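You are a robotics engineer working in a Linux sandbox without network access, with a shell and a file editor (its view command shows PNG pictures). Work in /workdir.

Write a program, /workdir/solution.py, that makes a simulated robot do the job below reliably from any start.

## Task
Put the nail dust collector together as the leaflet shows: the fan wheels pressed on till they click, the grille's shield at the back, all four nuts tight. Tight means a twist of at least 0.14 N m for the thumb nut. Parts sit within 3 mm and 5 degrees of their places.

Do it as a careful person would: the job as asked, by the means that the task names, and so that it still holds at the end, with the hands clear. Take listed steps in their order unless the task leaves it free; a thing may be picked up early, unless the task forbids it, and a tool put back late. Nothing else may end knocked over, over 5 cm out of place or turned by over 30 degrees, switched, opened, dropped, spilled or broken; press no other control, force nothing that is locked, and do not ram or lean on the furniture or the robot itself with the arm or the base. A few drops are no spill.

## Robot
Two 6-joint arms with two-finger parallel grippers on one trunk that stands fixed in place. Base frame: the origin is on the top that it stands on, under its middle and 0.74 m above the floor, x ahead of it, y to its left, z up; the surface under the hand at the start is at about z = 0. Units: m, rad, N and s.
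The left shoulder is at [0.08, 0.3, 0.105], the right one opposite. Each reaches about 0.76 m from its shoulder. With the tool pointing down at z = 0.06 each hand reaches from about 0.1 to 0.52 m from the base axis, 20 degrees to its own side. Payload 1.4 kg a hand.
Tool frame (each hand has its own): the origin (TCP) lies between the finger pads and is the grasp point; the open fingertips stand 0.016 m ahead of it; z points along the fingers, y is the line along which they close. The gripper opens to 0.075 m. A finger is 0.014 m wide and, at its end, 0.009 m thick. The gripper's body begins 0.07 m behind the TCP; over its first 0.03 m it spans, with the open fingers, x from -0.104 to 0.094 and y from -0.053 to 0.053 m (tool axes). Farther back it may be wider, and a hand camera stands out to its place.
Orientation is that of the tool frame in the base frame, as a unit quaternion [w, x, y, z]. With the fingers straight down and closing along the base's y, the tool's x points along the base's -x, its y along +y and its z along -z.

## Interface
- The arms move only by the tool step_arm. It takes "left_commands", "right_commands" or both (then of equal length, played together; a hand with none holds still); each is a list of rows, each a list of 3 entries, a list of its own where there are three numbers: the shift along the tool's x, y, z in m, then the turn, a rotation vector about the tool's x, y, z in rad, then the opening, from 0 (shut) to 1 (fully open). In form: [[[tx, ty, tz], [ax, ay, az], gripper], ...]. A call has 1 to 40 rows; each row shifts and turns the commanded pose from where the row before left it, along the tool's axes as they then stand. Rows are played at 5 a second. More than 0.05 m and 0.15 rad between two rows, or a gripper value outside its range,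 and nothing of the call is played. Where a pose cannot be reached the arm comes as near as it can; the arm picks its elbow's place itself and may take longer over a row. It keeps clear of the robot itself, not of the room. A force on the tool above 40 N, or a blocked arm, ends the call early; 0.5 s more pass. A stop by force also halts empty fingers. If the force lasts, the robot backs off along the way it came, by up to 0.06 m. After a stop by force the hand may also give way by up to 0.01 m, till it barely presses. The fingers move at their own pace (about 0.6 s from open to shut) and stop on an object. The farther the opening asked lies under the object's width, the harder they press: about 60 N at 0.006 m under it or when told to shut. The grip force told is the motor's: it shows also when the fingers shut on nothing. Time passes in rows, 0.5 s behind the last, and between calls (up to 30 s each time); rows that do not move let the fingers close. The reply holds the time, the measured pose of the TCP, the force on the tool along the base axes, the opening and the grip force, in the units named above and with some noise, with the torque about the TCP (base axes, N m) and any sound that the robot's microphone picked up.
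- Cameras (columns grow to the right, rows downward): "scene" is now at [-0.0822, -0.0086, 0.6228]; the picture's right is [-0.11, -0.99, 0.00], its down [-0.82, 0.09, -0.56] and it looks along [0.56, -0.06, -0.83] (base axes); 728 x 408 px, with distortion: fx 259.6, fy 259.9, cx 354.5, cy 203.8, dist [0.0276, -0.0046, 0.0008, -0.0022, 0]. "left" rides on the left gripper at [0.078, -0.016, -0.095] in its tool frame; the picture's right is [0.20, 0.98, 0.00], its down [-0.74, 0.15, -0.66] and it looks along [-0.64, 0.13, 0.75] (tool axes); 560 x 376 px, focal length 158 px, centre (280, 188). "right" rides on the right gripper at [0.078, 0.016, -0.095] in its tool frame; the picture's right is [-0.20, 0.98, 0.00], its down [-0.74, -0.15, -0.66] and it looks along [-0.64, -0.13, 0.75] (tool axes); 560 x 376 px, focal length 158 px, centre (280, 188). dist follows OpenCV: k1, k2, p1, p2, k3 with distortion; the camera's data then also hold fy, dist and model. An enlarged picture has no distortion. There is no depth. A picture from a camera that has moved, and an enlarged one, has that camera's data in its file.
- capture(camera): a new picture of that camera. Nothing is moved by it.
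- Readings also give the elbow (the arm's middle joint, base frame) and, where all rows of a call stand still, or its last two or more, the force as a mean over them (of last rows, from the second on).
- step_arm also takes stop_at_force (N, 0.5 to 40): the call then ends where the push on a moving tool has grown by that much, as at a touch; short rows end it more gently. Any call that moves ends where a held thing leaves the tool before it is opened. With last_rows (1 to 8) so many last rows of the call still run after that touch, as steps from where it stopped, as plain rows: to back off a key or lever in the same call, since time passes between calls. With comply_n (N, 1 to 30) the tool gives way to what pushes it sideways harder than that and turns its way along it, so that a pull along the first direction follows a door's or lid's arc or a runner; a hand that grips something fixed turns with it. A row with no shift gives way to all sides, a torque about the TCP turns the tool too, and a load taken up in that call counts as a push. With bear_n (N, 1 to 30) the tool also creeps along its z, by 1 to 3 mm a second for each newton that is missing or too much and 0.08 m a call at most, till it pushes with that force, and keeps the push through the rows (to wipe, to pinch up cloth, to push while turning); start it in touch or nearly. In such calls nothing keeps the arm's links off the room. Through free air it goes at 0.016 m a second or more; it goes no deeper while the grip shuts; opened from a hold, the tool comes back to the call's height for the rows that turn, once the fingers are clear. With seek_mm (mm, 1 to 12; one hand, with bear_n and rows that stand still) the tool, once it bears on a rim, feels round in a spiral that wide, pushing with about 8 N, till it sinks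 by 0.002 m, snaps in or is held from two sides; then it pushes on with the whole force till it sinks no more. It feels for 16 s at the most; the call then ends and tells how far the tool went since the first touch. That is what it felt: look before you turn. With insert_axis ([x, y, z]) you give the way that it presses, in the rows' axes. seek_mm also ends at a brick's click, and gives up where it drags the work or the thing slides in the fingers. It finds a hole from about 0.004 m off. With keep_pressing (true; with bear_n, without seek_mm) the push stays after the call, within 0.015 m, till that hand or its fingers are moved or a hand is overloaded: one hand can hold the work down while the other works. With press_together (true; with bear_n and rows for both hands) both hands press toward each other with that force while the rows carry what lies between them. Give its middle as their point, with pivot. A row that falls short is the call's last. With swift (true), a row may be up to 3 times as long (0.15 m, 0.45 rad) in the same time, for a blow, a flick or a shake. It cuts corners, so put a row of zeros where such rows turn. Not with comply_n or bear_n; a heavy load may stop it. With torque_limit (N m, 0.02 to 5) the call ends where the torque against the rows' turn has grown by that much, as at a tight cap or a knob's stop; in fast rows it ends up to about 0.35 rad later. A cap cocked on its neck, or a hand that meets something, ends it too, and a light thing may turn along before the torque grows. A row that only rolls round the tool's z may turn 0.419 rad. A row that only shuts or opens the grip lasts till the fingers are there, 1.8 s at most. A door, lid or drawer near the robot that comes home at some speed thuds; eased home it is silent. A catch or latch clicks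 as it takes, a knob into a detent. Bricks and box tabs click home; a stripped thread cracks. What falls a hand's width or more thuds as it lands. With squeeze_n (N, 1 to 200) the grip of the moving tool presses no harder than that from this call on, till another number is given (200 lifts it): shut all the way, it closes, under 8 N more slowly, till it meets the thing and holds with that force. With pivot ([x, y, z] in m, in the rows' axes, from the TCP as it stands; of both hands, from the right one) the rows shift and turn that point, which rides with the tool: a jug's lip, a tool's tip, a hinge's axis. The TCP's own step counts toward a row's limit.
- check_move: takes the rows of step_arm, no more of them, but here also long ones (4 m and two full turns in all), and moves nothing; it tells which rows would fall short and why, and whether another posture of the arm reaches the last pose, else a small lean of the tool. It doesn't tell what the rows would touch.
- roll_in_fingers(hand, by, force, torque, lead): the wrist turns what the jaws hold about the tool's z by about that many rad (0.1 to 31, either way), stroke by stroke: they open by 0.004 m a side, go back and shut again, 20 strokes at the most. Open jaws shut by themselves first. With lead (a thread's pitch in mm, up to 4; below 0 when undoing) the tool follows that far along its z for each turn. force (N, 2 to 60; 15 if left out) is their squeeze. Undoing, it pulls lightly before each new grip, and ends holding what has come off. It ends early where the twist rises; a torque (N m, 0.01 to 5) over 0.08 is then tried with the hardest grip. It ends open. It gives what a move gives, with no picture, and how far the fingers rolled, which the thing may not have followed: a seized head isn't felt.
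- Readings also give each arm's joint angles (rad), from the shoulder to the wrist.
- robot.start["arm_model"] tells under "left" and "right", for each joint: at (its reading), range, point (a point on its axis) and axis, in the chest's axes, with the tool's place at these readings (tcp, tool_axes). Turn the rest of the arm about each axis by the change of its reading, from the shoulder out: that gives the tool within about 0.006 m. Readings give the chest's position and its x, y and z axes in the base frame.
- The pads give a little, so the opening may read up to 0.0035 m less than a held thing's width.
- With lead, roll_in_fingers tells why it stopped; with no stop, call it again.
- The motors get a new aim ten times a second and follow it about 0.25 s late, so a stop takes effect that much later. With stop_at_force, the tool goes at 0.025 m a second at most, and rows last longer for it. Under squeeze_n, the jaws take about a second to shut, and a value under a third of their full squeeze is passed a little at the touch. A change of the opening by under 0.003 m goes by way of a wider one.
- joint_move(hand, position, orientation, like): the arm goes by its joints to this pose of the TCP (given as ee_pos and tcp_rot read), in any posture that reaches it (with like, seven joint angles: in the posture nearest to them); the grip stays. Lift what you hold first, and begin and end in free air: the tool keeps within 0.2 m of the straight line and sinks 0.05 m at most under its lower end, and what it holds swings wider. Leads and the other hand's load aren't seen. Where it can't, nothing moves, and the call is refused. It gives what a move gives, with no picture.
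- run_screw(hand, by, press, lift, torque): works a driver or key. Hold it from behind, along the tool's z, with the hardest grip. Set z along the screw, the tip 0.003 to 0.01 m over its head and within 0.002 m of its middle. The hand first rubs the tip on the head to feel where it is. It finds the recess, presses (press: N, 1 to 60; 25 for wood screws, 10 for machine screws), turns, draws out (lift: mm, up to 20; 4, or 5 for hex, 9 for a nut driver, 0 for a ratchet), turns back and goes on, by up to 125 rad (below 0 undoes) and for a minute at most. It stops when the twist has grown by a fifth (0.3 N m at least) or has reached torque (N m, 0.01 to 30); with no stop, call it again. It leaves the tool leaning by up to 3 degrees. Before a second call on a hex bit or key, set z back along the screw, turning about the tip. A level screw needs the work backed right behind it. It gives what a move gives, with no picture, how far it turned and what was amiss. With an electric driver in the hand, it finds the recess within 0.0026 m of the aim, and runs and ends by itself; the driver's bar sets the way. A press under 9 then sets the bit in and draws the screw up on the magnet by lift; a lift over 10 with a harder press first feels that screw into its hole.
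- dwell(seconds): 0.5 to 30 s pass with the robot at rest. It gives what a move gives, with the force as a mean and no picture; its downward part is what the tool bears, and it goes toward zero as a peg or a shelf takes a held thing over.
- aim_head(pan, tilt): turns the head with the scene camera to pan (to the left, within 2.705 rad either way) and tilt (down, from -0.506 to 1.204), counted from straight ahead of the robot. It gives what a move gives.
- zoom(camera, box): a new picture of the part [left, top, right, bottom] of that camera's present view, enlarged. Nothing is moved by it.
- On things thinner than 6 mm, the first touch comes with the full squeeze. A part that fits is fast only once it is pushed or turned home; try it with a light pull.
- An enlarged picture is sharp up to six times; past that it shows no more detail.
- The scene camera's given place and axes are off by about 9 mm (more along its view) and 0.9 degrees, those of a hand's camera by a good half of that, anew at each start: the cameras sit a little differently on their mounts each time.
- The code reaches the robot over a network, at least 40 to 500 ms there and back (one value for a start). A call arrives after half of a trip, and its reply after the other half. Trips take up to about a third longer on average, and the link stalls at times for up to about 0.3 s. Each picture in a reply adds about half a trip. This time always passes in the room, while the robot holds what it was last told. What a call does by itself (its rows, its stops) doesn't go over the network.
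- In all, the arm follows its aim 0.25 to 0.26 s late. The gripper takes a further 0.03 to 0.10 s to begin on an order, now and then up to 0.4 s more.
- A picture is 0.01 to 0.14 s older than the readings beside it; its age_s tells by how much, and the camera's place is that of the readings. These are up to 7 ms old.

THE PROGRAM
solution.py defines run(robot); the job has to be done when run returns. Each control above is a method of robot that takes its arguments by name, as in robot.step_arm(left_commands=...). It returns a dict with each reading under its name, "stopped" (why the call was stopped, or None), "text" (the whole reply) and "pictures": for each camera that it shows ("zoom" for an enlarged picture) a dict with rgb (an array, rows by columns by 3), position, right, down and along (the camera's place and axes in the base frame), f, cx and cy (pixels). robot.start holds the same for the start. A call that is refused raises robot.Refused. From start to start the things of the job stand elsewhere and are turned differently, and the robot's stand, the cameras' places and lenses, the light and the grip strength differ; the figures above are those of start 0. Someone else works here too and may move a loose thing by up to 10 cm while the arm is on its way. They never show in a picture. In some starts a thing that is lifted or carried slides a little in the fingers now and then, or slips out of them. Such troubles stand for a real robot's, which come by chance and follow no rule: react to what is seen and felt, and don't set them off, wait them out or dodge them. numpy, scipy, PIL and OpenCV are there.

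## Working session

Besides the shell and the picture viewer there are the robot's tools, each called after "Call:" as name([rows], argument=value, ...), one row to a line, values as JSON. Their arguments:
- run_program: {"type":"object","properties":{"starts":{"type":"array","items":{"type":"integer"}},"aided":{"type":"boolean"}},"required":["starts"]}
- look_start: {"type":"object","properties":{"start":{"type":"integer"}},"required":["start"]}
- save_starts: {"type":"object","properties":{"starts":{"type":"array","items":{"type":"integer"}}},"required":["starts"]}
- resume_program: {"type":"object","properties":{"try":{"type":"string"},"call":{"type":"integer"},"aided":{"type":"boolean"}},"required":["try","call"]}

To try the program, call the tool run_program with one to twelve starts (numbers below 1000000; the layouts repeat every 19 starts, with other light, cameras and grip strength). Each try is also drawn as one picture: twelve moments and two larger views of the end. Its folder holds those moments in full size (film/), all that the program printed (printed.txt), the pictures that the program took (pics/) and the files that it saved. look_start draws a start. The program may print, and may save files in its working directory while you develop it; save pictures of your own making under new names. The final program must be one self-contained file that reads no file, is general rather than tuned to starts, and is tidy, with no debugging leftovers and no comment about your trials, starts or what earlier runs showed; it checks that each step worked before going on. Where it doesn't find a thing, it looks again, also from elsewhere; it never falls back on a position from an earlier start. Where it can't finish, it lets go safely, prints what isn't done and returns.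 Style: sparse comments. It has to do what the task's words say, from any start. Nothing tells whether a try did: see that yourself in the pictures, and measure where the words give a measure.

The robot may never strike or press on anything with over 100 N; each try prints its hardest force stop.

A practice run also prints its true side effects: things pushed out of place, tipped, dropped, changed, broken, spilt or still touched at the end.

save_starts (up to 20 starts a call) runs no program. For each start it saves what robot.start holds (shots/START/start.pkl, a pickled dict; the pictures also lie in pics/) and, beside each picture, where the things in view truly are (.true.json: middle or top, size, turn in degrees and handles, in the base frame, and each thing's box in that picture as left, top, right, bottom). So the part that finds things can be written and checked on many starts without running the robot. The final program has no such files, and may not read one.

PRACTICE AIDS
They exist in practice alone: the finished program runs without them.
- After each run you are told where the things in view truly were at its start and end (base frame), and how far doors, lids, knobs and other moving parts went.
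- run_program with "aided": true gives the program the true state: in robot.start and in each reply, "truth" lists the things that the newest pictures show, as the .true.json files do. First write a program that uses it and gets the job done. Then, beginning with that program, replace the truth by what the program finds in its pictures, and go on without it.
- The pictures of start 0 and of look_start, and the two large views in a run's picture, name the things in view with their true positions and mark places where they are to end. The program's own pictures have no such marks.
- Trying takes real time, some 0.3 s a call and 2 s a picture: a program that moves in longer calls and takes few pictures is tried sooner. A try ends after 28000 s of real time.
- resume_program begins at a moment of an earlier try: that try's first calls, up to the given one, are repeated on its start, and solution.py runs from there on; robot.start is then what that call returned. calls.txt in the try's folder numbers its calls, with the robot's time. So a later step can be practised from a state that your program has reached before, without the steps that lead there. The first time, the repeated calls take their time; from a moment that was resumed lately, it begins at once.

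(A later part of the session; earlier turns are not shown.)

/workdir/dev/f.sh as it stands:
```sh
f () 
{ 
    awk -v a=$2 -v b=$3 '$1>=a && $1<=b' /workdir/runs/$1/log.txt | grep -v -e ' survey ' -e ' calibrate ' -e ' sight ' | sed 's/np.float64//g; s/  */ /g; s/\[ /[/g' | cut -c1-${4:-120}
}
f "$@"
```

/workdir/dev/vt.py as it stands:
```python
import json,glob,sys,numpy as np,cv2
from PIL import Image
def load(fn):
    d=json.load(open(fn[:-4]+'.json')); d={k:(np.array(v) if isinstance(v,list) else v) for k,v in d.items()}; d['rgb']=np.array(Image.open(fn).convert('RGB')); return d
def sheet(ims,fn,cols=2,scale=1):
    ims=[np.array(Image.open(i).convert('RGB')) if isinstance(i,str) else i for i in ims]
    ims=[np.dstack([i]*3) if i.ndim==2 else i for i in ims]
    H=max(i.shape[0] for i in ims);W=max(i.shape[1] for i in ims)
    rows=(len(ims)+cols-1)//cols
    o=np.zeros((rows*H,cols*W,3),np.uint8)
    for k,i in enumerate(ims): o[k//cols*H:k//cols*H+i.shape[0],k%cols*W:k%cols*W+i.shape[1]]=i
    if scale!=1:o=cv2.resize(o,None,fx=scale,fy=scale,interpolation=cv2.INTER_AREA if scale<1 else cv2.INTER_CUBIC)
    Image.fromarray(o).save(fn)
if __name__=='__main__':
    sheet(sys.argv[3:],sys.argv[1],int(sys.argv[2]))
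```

```bash
cd /workdir; for s in 51 52 53 54 56; do echo "== $s"; grep -hE "DROP|RESULT|TROUBLE|examine|FULL|stow" runs/044_start$s/log.txt | cut -c1-130 | awk '!/examine/ || (++n%2==0)' | awk '$2+0>200 || /TROUBLE/' | head -24; done; echo == 55; grep -vE "survey" runs/044_start55/log.txt | sed -n '/case place/,$p' | tail -n +22 | cut -c1-140 | head -50
```

```text
== 51
148 254s TROUBLE the fingers missed the nut 
170 288s examine nut 0.73 [ 333.1 -231.4    0. ] [ 334.9 -233.2    0.7] 0 #19
182 330s DROP nut 1 [-58.3  52.4 106.1] [ 303.  -144.1  106.1] lean 16 
185 333s TROUBLE dropped for a test 
206 367s examine nut 0.55 [ 302.9 -144.1   16.4] [ 304.3 -111.5   23.4] 88 #24
206 367s TROUBLE there is no room for the nut 
227 417s examine nut 0.34 [ 305.5 -119.7   15.3] [ 302.  -157.3   55.7] 25 #27
239 446s examine nut 0.37 [ 351.5 -119.6   48.7] [ 312.2 -117.1   19.5] 67 #30
247 482s examine nut 0.39 [ 305.5 -164.9   64.6] [ 300.3 -170.9   71.6] 82 #32
291 553s examine nut 0.36 [ 311.1 -158.4   61.5] [ 311.  -157.3   66.8] 95 #43
299 579s examine nut 0.43 [ 290.2 -268.6   26.3] [ 284.7 -271.2   28.7] 50 #45
299 579s FULL SEARCH True 
307 599s examine nut 0.43 [ 288.2 -266.    25.7] [ 294.9 -269.7   26.4] 48 #47
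308 599s stow nut 3.5 [ 294.9 -269.7] [ 367.7 -262.6] 
316 622s TROUBLE the fingers missed the nut 
337 660s examine nut 0.43 [ 289.6 -266.6   23.6] [ 283.7 -273.6   23.8] 45 #51
338 660s stow nut 10.3 [ 283.7 -273.6] [ 367.7 -262.6] 
342 681s TROUBLE there is no room for the nut 
363 718s examine nut 0.42 [ 291.7 -274.9    6.1] [ 295.  -268.    22.7] 42 #55
364 718s stow nut 3.5 [ 295. -268.] [ 367.7 -262.6] 
369 738s stow nut 7.2 [ 289.8 -276.3] [ 367.7 -262.6] 
377 751s TROUBLE the fingers missed the nut 
== 52
183 276s stow motor 5.1 [ 205.8 -114.4] [190.3 -86.6] 
216 336s DROP motor 0 [121.   99.1  99.8] [221.3 -69.7  99.8] lean 54 
219 339s TROUBLE dropped for a test 
240 379s examine motor 0 [219.6 -70.2   0. ] [219.6 -70.2   0. ] 0 #24
244 382s RESULT motor 0 missing 0 [array([183.6,  61.7]), array([211.7,  45.4])] 
270 432s DROP motor 0 [180.   10.6  66.7] [269.1  25.3  66.7] lean 64 
273 435s TROUBLE dropped for a test 
295 476s examine motor 0.77 [270.3  22.6  16. ] [263.7 -10.2  19.3] 146 #34
295 476s TROUBLE there is no room for the motor 
316 543s examine motor 0.78 [264.2 -13.7   0. ] [264.4  -9.6  22.4] 144 #37
316 543s TROUBLE there is no room for the motor 
337 606s examine motor 0.7 [264.2 -13.7   0. ] [263.4  -8.8  21.2] 144 #40
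337 606s TROUBLE there is no room for the motor 
358 669s examine motor 0.65 [264.1 -13.7   0. ] [266.8  -9.9  22.3] 144 #43
358 669s TROUBLE there is no room for the motor 
379 734s examine motor 0.71 [270.7 -15.2   0. ] [261.7  -9.7  21.2] 146 #46
379 734s TROUBLE there is no room for the motor 
== 53
143 226s DROP wheel 0 [-151.1   97.4   88.3] [ 319.  -195.9   88.3] lean 7 
146 229s TROUBLE dropped for a test 
159 240s RESULT wheel 0 missing 0 [array([ 454.3, -129.5]), array([ 317.2, -188.4])] 
181 285s DROP motor 1 [-62.4  66.7  96.4] [ 264.3 -119.8   96.4] lean 6 
184 289s TROUBLE dropped for a test 
205 320s examine motor 0 [ 265.1 -120.1   64.8] [ 265.1 -120.1   64.8] 0 #23
245 366s FULL SEARCH False 
245 366s RESULT motor 1 missing 1 [array([ 214.4, -221.3])] 
267 401s DROP wheel 0 [-126.4   74.8  103.1] [ 311.9 -163.3  103.1] lean 16 
270 404s TROUBLE dropped for a test 
283 414s RESULT wheel 0 missing 0 [array([ 454.3, -129.5]), array([ 339.5, -249.1])] 
309 460s DROP nut 0 [-281.7  178.2   62.7] [ 378.9 -337.5   62.7] lean 56 
312 463s TROUBLE dropped for a test 
333 494s examine nut 0 [ 383.7 -347.4    0. ] [ 383.7 -347.4    0. ] 0 #43
337 499s RESULT nut 0 missing 0 [array([ 428.1, -195.5]), array([401.6, -68.1]), array([ 370.6, -154.1]), array([ 304., -332.])] 
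355 532s TROUBLE the fingers missed the wheel 
376 568s TROUBLE the fingers missed the wheel 
397 604s TROUBLE the fingers missed the wheel 
418 644s TROUBLE the fingers missed the wheel 
439 681s TROUBLE the fingers missed the wheel 
460 718s TROUBLE the fingers missed the wheel 
== 54
176 300s DROP nut 1 [-111.8    2.2  105.1] [345.1 -96.2 105.1] lean 2 
179 304s TROUBLE dropped for a test 
200 341s examine nut 0.5 [344.2 -96.7  64.8] [ 368.9 -107.9   21.3] 177 #21
201 341s stow nut 25.0 [ 368.9 -107.9] [ 386.5 -252.2] 
225 404s examine nut 0.59 [ 388.8 -251.5    0. ] [ 402.8 -245.5   17.3] 179 #24
226 404s stow nut 21.7 [ 402.8 -245.5] [ 407.8 -260.8] 
251 468s examine nut 0.54 [ 410.7 -260.6    0. ] [ 401.8 -254.1   17.9] 178 #27
252 468s stow nut 21.7 [ 401.8 -254.1] [ 407.8 -260.8] 
277 535s examine nut 0.56 [ 409.7 -260.7    0. ] [ 401.3 -246.9   17.6] 177 #30
278 535s stow nut 21.7 [ 401.3 -246.9] [ 407.8 -260.8] 
302 600s examine nut 0.56 [ 409.9 -260.8   -0. ] [ 395.  -254.7   17.9] 177 #33
303 600s stow nut 21.7 [ 395.  -254.7] [ 407.8 -260.8] 
327 664s examine nut 0.57 [ 410.9 -260.4   -0. ] [ 402.9 -248.4   17.5] 178 #36
328 664s stow nut 21.8 [ 402.9 -248.4] [ 407.8 -260.8] 
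352 729s examine nut 0.58 [ 410.6 -259.3    0. ] [ 403.  -247.3   17.9] 178 #39
353 729s stow nut 21.7 [ 403.  -247.3] [ 407.8 -260.8] 
377 794s examine nut 0.55 [ 412.  -259.6    0. ] [ 397.1 -253.7   17.8] 178 #42
378 794s stow nut 21.7 [ 397.1 -253.7] [ 407.8 -260.8] 
394 849s TROUBLE a fallen part cannot be stood up 
415 885s examine nut 0.62 [ 402.7 -245.7    0. ] [ 407.6 -247.2   18.2] 180 #46
416 885s stow nut 20.5 [ 407.6 -247.2] [ 407.8 -260.8] 
440 944s examine nut 0.58 [ 410.4 -261.     0. ] [ 401.7 -262.9   10.2] 83 #49
441 944s stow nut 10.6 [ 401.7 -262.9] [ 407.8 -260.8] 
466 994s examine nut 0.63 [ 408.  -258.5    0. ] [ 414.  -261.8   18. ] 179 #52
== 56
218 390s DROP nut 1 [104.5  75.  166.8] [126.4 -30.3 166.8] lean 15 
221 393s TROUBLE dropped for a test 
242 436s examine nut 0 [127.6 -31.7  68. ] [127.6 -31.7  68. ] 0 #22
254 448s examine nut 0.3 [192.7 -66.2  64.1] [206.5 -20.7  22.7] 60 #25
298 529s examine nut 0.53 [ 602.8 -431.6   20.2] [ 591.7 -439.7   13.2] 79 #36
298 529s FULL SEARCH True 
306 568s examine nut 0.42 [ 591.4 -447.8    6.6] [ 626.4 -448.7   12.1] 94 #38
306 568s TROUBLE there is no room for the nut 
327 642s examine nut 0.34 [ 618.2 -448.3    3.2] [ 599.6 -399.1   15.8] 25 #41
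339 677s examine nut 0.42 [ 622.3 -439.6    7.9] [ 611.5 -433.8   25.7] 106 #44
347 718s examine nut 0.44 [ 603.6 -433.7   15.2] [ 603.6 -436.9   19. ] 74 #46
348 718s stow nut 17.5 [ 603.6 -436.9] [ 429.8 -288.7] 
357 766s TROUBLE the fingers missed the nut 
378 806s examine nut 0.41 [ 603.  -444.8   13. ] [ 600.4 -410.3   28.1] 105 #50
379 806s stow nut 12.8 [ 600.4 -410.3] [ 429.8 -288.7] 
383 842s TROUBLE there is no room for the nut 
404 883s examine nut 0.46 [ 591.3 -389.9  -11.2] [ 614.8 -393.2   20.8] 110 #54
405 883s stow nut 19.8 [ 614.8 -393.2] [ 429.8 -288.7] 
409 903s TROUBLE there is no room for the nut 
430 943s examine nut 0.44 [ 598.7 -396.1   -7. ] [ 598.8 -429.3   23.2] 106 #58
431 943s stow nut 14.2 [ 598.8 -429.3] [ 429.8 -288.7] 
440 973s TROUBLE the fingers missed the nut 
== 55
127 254s calibrate [-0.  -0.4  0.  -0.8 -1.8  2.6] [ 4.7 -2.2 -3.2] [-2.  -7.2  0.2] 
132 264s sight 0.57 [ 0.5 -0.7  5.8  0.4 -3.5  0.9] #13
132 264s calibrate [-0.  -0.7  0.2 -0.8 -1.8  2.4] [ 5.6 -2.1 -3.3] [-1.4 -7.1 -1.7] 
137 277s sight 0.5 [-2.8  0.   2.7  0.5 -2.2  2.5] #14
137 277s calibrate [-0.  -0.7  0.2 -0.8 -1.8  2.4] [ 5.1 -2.9 -4.3] [-1.5 -7.1 -2.2] 
147 288s measure case 0.56 [ 1.7 -3.1  6.2 -0.6 -3.9  0.4] #15
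147 288s case place 0.27 55 145 [] 7.2 
151 325s measure case 0.34 [-6.2 -4.4  8.4 -0.8  1.3  1.6] #16
152 325s refind case [] #17
152 325s TROUBLE the case is not where it was 
165 350s measure case 0.58 [ 1.9  1.1  1.4  0.3 -0.2  0.1] #18
170 385s sight 0.59 [-0.  -1.7  6.  -0.3 -4.   0.7] #19
170 385s calibrate [-0.  -0.9  0.3 -0.8 -1.8  2.2] [ 5.8 -2.8 -4.3] [-1.1 -6.9 -3.3] 
175 398s sight 0.5 [-2.6  0.3  0.1  1.1 -1.4  1.7] #20
175 398s calibrate [-0.  -1.2  0.2 -0.7 -1.8  2.1] [ 5.  -3.1 -4.8] [-0.7 -6.8 -5.7] 
180 408s sight 0.61 [ 5.4 -1.8  6.7 -0.4 -3.2  0.2] #21
180 408s calibrate [-0.  -1.3  0.1 -0.6 -1.6  2. ] [ 5.1 -2.9 -5.3] [-0.5 -6.2 -8.5] 
191 419s measure case 0.6 [ 3.4  2.1  1.1  0.3 -0.2 -0.5] #22
191 419s case place 0.27 55 145 [] 7.3 
195 456s measure case 0.4 [-1.4  0.   0.9  0.6 -1.5  0.7] #23
196 456s refind case [] #24
196 456s TROUBLE the case is not where it was 
209 482s measure case 0.57 [ 0.5  0.1  0.3 -0.1 -0.1  0.1] #25
214 518s sight 0.51 [ 2.8 -0.6  6.2 -0.8 -2.8  0.4] #26
214 518s calibrate [-0.  -2.   0.2 -0.2 -1.5  1.5] [ 5.9 -2.1 -5.8] [  1.9  -5.4 -14.1] 
219 527s sight 0.61 [-0.6  1.1  3.8 -0.1 -2.2  1.7] #27
219 527s calibrate [-0.  -2.5  0.1  0.1 -1.4  0.9] [ 7.5 -1.5 -6. ] [  2.7  -4.5 -19.7] 
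224 536s sight 0.59 [ 2.5 -0.1  4.3  2.3 -3.3  1. ] #28
224 536s calibrate [-0.  -2.6 -0.5  0.5 -1.2  0.5] [ 7.5 -2.3 -6. ] [  2.2  -3.8 -24.2] 
234 547s measure case 0.59 [ 0.9 -0.6  0.2 -0.  -0.  -0.4] #29
234 547s case place 0.27 50 140 ['motor'] 7.5 
235 547s stow motor 3.8 [238.1  49.6] [ 386.5 -252.2] 
239 584s measure motor 0.73 [32.2 14.8 -7.5  0.1 -2.9 -0.3] #30
240 584s stow motor 3.8 [270.2  64.4] [326.2  37.7] 
244 590s measure motor 0.62 [-3.4 -2.1 -5.  -0.5  0.7 -0.2] #31
248 597s at grasp motor 0.3 [ 0.7 -0.4  0.3 -0.3  0.  -0.1] [ 0.3 -0.7 -0.1 -0.   0.3  0.4] 
249 599s grip 30.1 56.6 [ 1.9 -0.   2.1 -0.   0.5 -0. ] 
254 605s put [-1.   1.  -0.3  0.2 -0.4 -0. ] 
267 618s measure case 0.57 [ 1.   0.5  0.7  0.1 -0.1  0.1] #32
267 618s case place 0.27 50 140 [] 7.4 
271 649s measure case 0.34 [-4.2 -4.8  6.3 -0.6  1.   1.7] #33
272 649s refind case [] #34
272 649s TROUBLE the case is not where it was 
285 675s measure case 0.56 [-0.5 -0.2  0.3  0.1 -0.  -0. ] #35
290 711s sight 0.56 [-0.5 -4.9 -1.9 -0.5 -1.1  0.6] #36
290 711s calibrate [-0.  -2.6 -0.8  0.5 -1.2  0.1] [ 7.7 -3.  -5.8] [  1.5  -3.4 -26. ] 
295 724s sight 0.55 [ 4.8 -0.7  4.1 -1.8 -1.   1.2] #37
295 724s calibrate [ 0.  -2.6 -0.1 -0.2 -1.1  0.2] [ 7.3 -2.6 -5.7] [  0.9  -3.4 -22.6] 
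300 733s sight 0.58 [ 1.9  0.7  2.9 -1.6 -1.7  1.5] #38
300 733s calibrate [ 0.  -2.4  0.2 -0.6 -1.   0.3] [ 7.3 -2.6 -5.3] [  0.2  -3.2 -20.5] 
```

View /workdir/runs/044_start55/film.png

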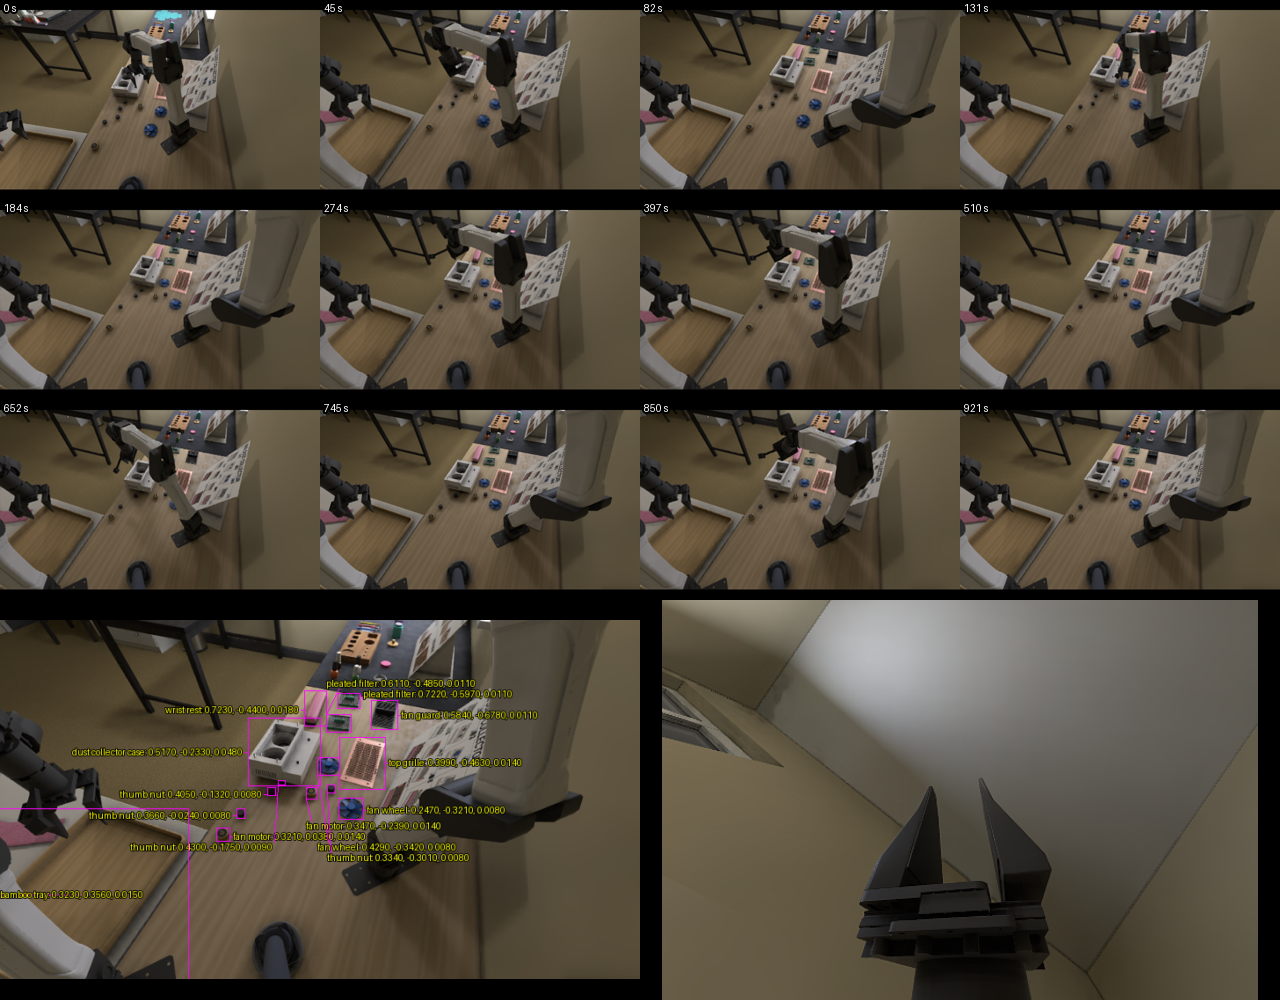

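```bash
cd /workdir; bash dev/f.sh runs/044_start51 128 150 | cut -c1-170 | tail -14; echo; bash dev/f.sh runs/044_start53 340 378 | cut -c1-170 | grep -v survey | tail -14; echo; bash dev/f.sh runs/044_start50 188 204 | cut -c1-190 | grep -v survey| tail; echo; bash dev/f.sh runs/044_start55 100 116 | cut -c1-190 | grep -v survey| tail -12; cat dev/o.py
```

```text
import sys,glob
sys.path.insert(0,'/workdir/dev')
from vt import sheet
r=sorted(glob.glob(f'/workdir/runs/{sys.argv[1]}*'))[-1];n=[int(x) for x in sys.argv[2:]]
sheet([f'{r}/o{i:03d}.jpg' for i in n],'/workdir/view/a.png',min(3,len(n)) if len(n)!=4 else 2)awk: fatal: cannot open file `/workdir/runs/runs/044_start51/log.txt' for reading: No such file or directory
awk: fatal: cannot open file `/workdir/runs/runs/044_start53/log.txt' for reading: No such file or directory
awk: fatal: cannot open file `/workdir/runs/runs/044_start50/log.txt' for reading: No such file or directory
awk: fatal: cannot open file `/workdir/runs/runs/044_start55/log.txt' for reading: No such file or directory
```

```bash
cd /workdir; f(){ awk -v a=$2 -v b=$3 '$1>=a && $1<=b' runs/044_start$1/log.txt | grep -v survey | cut -c1-190; echo; }; f 51 135 149; f 53 345 358; f 50 192 203; f 55 96 114
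```

```text
140 230s measure case 0.75 [ 2.8 -0.8  1.  -0.1 -0.1  0. ] #15
140 230s CHECKPOINT 0 
140 230s fetch nut [ 246.5 -204.8] [np.float64(3.8), np.float64(3.8), np.float64(3.8)] 
144 248s measure nut 0.67 [ 1.   1.1  2.8  0.1 -0.4  0.3] #16
147 253s at grasp nut 0.9 [ 0.7 -1.6  3.1  0.6  0.5 -0.1] [ 0.3 -0.6 -0.2  0.2  0.7  0.8] 
148 254s grip 0.0 37.1 [ 1.1 -0.   3.4  0.   0.6 -0. ] 
148 254s TROUBLE the fingers missed the nut 

347 507s measure case 0.74 [-0.  -0.   0.1  0.   0.  -0. ] #45
347 507s TRUTH [([0.43, -0.192, 0.008], [0.0, 0.017]), ([0.373, -0.151, 0.008], [0.0, 0.017]), ([0.402, -0.065, 0.008], [0.0, 0.017]), ([0.304, -0.331, 0.008], [0.0, 0.017])] 
347 507s CHECKPOINT 0 
347 507s fetch wheel [ 339.7 -249.2] [np.float64(0.5), np.float64(0.5), np.float64(0.6)] 
351 527s measure wheel 0.7 [-4.1  4.7  5.3  0.4  0.3  1.2] #46
354 531s at grasp wheel 0.5 [-0.2  0.2  0.7 -0.1 -0.2 -0.3] [ 0.3 -0.4 -0.5  0.5  0.4  0.4] 
355 532s grip 0.0 37.8 [-0.1  0.   1.1 -0.  -0.1 -0. ] 
355 532s TROUBLE the fingers missed the wheel 

194 402s at grasp nut 0.2 [-0.5  0.4  1.1 -0.1  0.1 -0.1] [ 0.3 -0.3 -0.3  0.3  0.7  0.3] 
195 403s grip 20.8 51.1 [-0.6  0.   1.3  0.   0.1  0. ] 
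197 405s held 1 0.6 [-0.8 -0.1  0.4 -0.6  2.5 -0.3] #24
197 405s turn 2.2 
201 411s STOPPED step_arm stopped in row 6 (right hand): the arm was blocked (upper arm on something outside); the commanded pose is now the measured one 
201 411s TROUBLE the arm was stopped: stopped in row 6 (right hand): the arm was blocked (upper arm on something outside); the commanded pose is now the measured one 

98 167s measure case 0.66 [-0.1 -0.   0.1  0.  -0.   0. ] #9
98 167s case place 0.27 50 -40 [] 2.5 
102 191s measure case 0.65 [ 0.5 -0.7 -1.3 -0.6  0.2  0.1] #10
105 197s at grasp case 0.6 [-1.5 -0.3  0.5 -0.2 -0.1  0. ] [ 0.3 -0.6 -0.9  0.7  0.6  0.5] 
106 198s grip 9.7 56.6 [-1.6  0.   0.9 -0.  -0.1  0. ] 
109 204s STOPPED step_arm stopped in row 16 (right hand): the held thing left the tool; the commanded pose is now the measured one 
109 204s carried [275.6 109.8  95.2   8.   -4.3  -2.6] 0.0 
109 204s TROUBLE the case slipped out 
```

```bash
cd /workdir; python3 - <<'EOF'
import cv2,numpy as np
ims=[cv2.resize(cv2.imread(f),(560,376)) for f in ('runs/044_start51/o016.jpg','runs/044_start53/o046.jpg','runs/044_start55/o016.jpg','runs/044_start45/o020.jpg')]
cv2.imwrite('view/a.png',np.vstack([np.hstack(ims[:2]),np.hstack(ims[2:])]))
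EOF
python3 - <<'EOF'
import pickle,numpy as np
for s,ns,name in ((51,range(143,172),'nut'),(50,range(196,202),None)):
    log,_=pickle.load(open(f'/workdir/runs/044_start{s}/log.pkl','rb'))
    for n,nm,k,r in log:
        if n in ns and (nm in('zoom','capture') and name and n in (144,155,156,157,158) or n in(146,147,148) or not name):
            print(s,n,nm,r.get('clock'),r.get('right_ee_pos'),r.get('right_joint angles') if not name else '',[t['centre'] for t in r.get('truth',[]) if name and t['name'].endswith(name)])
EOF
```

```text
51 144 zoom None None  [[0.385, -0.19, 0.008], [0.475, -0.16, 0.008], [0.252, -0.2, 0.008], [0.18, 0.123, 0.008]]
51 146 step_arm 251.4 [0.256, -0.1992, 0.034]  [[0.385, -0.19, 0.008], [0.475, -0.16, 0.008], [0.339, -0.227, 0.008], [0.18, 0.123, 0.008]]
51 147 step_arm 252.6 [0.2493, -0.2012, 0.0181]  [[0.385, -0.19, 0.008], [0.475, -0.16, 0.008], [0.339, -0.227, 0.008], [0.18, 0.123, 0.008]]
51 148 step_arm 253.8 [0.249, -0.2009, 0.0179]  [[0.385, -0.19, 0.008], [0.475, -0.16, 0.008], [0.339, -0.227, 0.008], [0.18, 0.123, 0.008]]
51 156 capture None None  [[0.385, -0.19, 0.008], [0.475, -0.16, 0.008], [0.339, -0.227, 0.008], [0.18, 0.123, 0.008]]
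51 157 zoom None None  [[0.385, -0.19, 0.008], [0.475, -0.16, 0.008], [0.339, -0.227, 0.008], [0.18, 0.123, 0.008]]
51 158 zoom None None  [[0.385, -0.19, 0.008], [0.475, -0.16, 0.008], [0.339, -0.227, 0.008], [0.18, 0.123, 0.008]]
50 196 step_arm 404.6 [0.2293, -0.1446, 0.0492] [0.463, -0.232, 0.0, 2.367, 0.951, 1.445, 1.789] []
50 197 zoom None None None []
50 198 check_move None None None []
50 199 step_arm 407.3 [0.256, -0.1303, 0.123] [0.464, -0.365, 0.0, 2.203, 1.012, 1.447, 1.719] []
50 200 check_move None None None []
50 201 step_arm 411.1 [0.2475, -0.1305, 0.1318] [0.724, -0.918, 0.0, 2.646, 0.583, 1.799, 1.909] []
```

View /workdir/view/a.png

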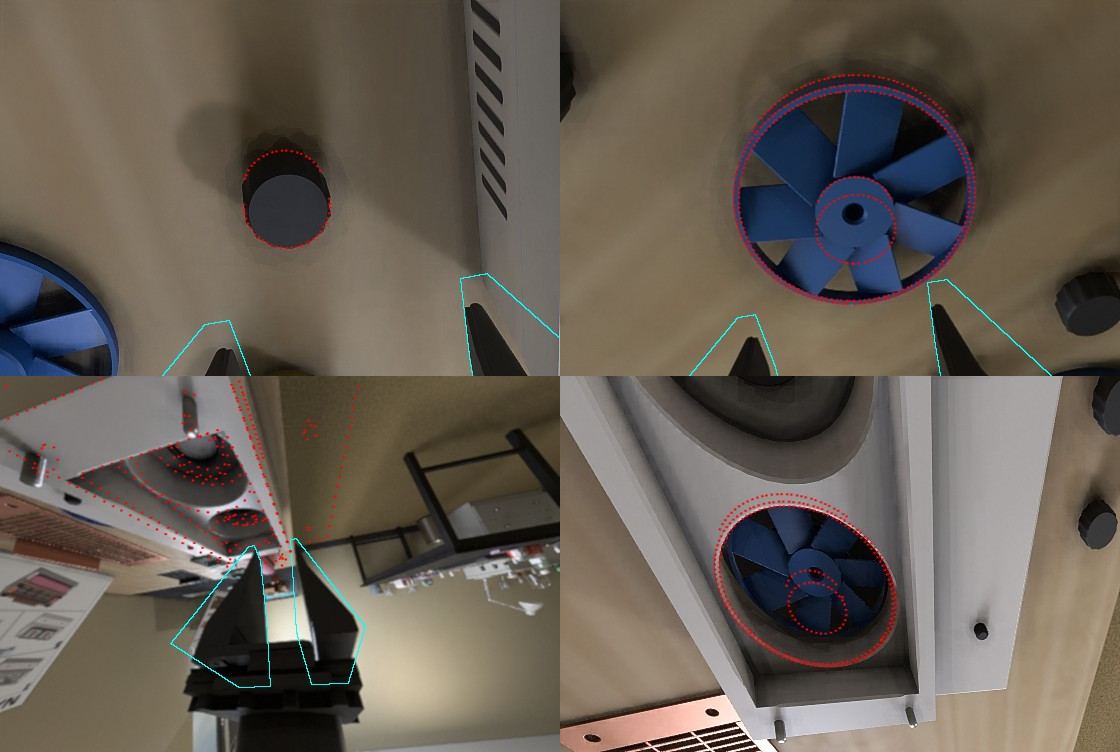

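```bash
cd /workdir; python3 - <<'EOF'
import pickle,numpy as np,glob
out=[]
for f in sorted(glob.glob('/workdir/runs/04[0-4]_start*/log.pkl')):
    log,_=pickle.load(open(f,'rb'))
    q=np.array([r['right_joint angles'] for n,nm,k,r in log if 'right_joint angles' in r])
    b=-np.sin(q[:,1])*np.cos(q[:,0]-.785);i=b.argmax()
    out.append((round(b[i],2),f.split('/')[-2],q[i,:2].round(2).tolist(),round(q[:,1].min(),2)))
for o in sorted(out)[::-1][:12]: print(o)
EOF
grep -l "slipped out\|left the tool" runs/03[5-9]_*/log.txt runs/04*/log.txt | while read f; do echo $f $(grep -m1 -B12 "left the tool\|slipped out" $f | grep -E "fetch|stow|case place" | tail -1 | cut -c1-50) '|' $(awk '/left the tool|slipped out/{exit} / grip /{n++} END{print n}' $f); done
```

```text
(np.float64(0.79), '044_start50', [0.72, -0.92], np.float64(-0.92))
(np.float64(0.78), '042_start67', [0.78, -0.89], np.float64(-0.89))
(np.float64(0.71), '040_start29', [0.57, -0.82], np.float64(-0.82))
(np.float64(0.67), '044_start45', [0.67, -0.74], np.float64(-0.74))
(np.float64(0.67), '040_start37', [0.83, -0.74], np.float64(-0.74))
(np.float64(0.66), '043_start75', [0.81, -0.72], np.float64(-0.72))
(np.float64(0.66), '040_start35', [0.77, -0.72], np.float64(-0.72))
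(np.float64(0.66), '040_start34', [0.78, -0.72], np.float64(-0.72))
(np.float64(0.65), '042_start72', [0.77, -0.7], np.float64(-0.7))
(np.float64(0.65), '042_start64', [0.41, -0.77], np.float64(-0.77))
(np.float64(0.65), '042_start62', [0.83, -0.7], np.float64(-0.7))
(np.float64(0.64), '044_start48', [0.79, -0.7], np.float64(-0.7))
runs/038_start0/log.txt | 15
runs/038_start6/log.txt | 16
runs/038_start8/log.txt | 15
runs/039_start11/log.txt 129 252s fetch motor [ 382.2 -249.6] [np.float64(1 | 5
runs/039_start15/log.txt | 14
runs/039_start16/log.txt | 19
runs/039_start22/log.txt | 24
runs/039_start25/log.txt | 17
runs/040_start29/log.txt 614 989s fetch grille [ 202.7 -207. ] [np.float64( | 16
runs/040_start35/log.txt 400 634s fetch filter [ 459.6 -510.9] [np.float64( | 11
runs/040_start37/log.txt | 19
runs/042_start58/log.txt 374 405s stow wheel 14.0 [ 38.8 -70.1] [ 455.6 -19 | 9
runs/042_start69/log.txt 969 1822s fetch rest [ 511.7 -397.3] [np.float64(0 | 17
runs/043_start73/log.txt 45 66s stow motor 2.2 [ 257.2 -107. ] [ 390.9 -186 | 1
runs/043_start75/log.txt 63 96s stow motor 6.5 [342.6 -78.8] [ 493.7 -481.1 | 2
runs/043_start77/log.txt 45 67s stow motor 2.7 [327.7 -60.7] [187.6 68.5] | 1
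runs/044_start47/log.txt 45 63s stow motor 3.3 [323.3 -96.9] [171.2 94.6] | 1
runs/044_start55/log.txt 98 167s case place 0.27 50 -40 [] 2.5 | 3
```

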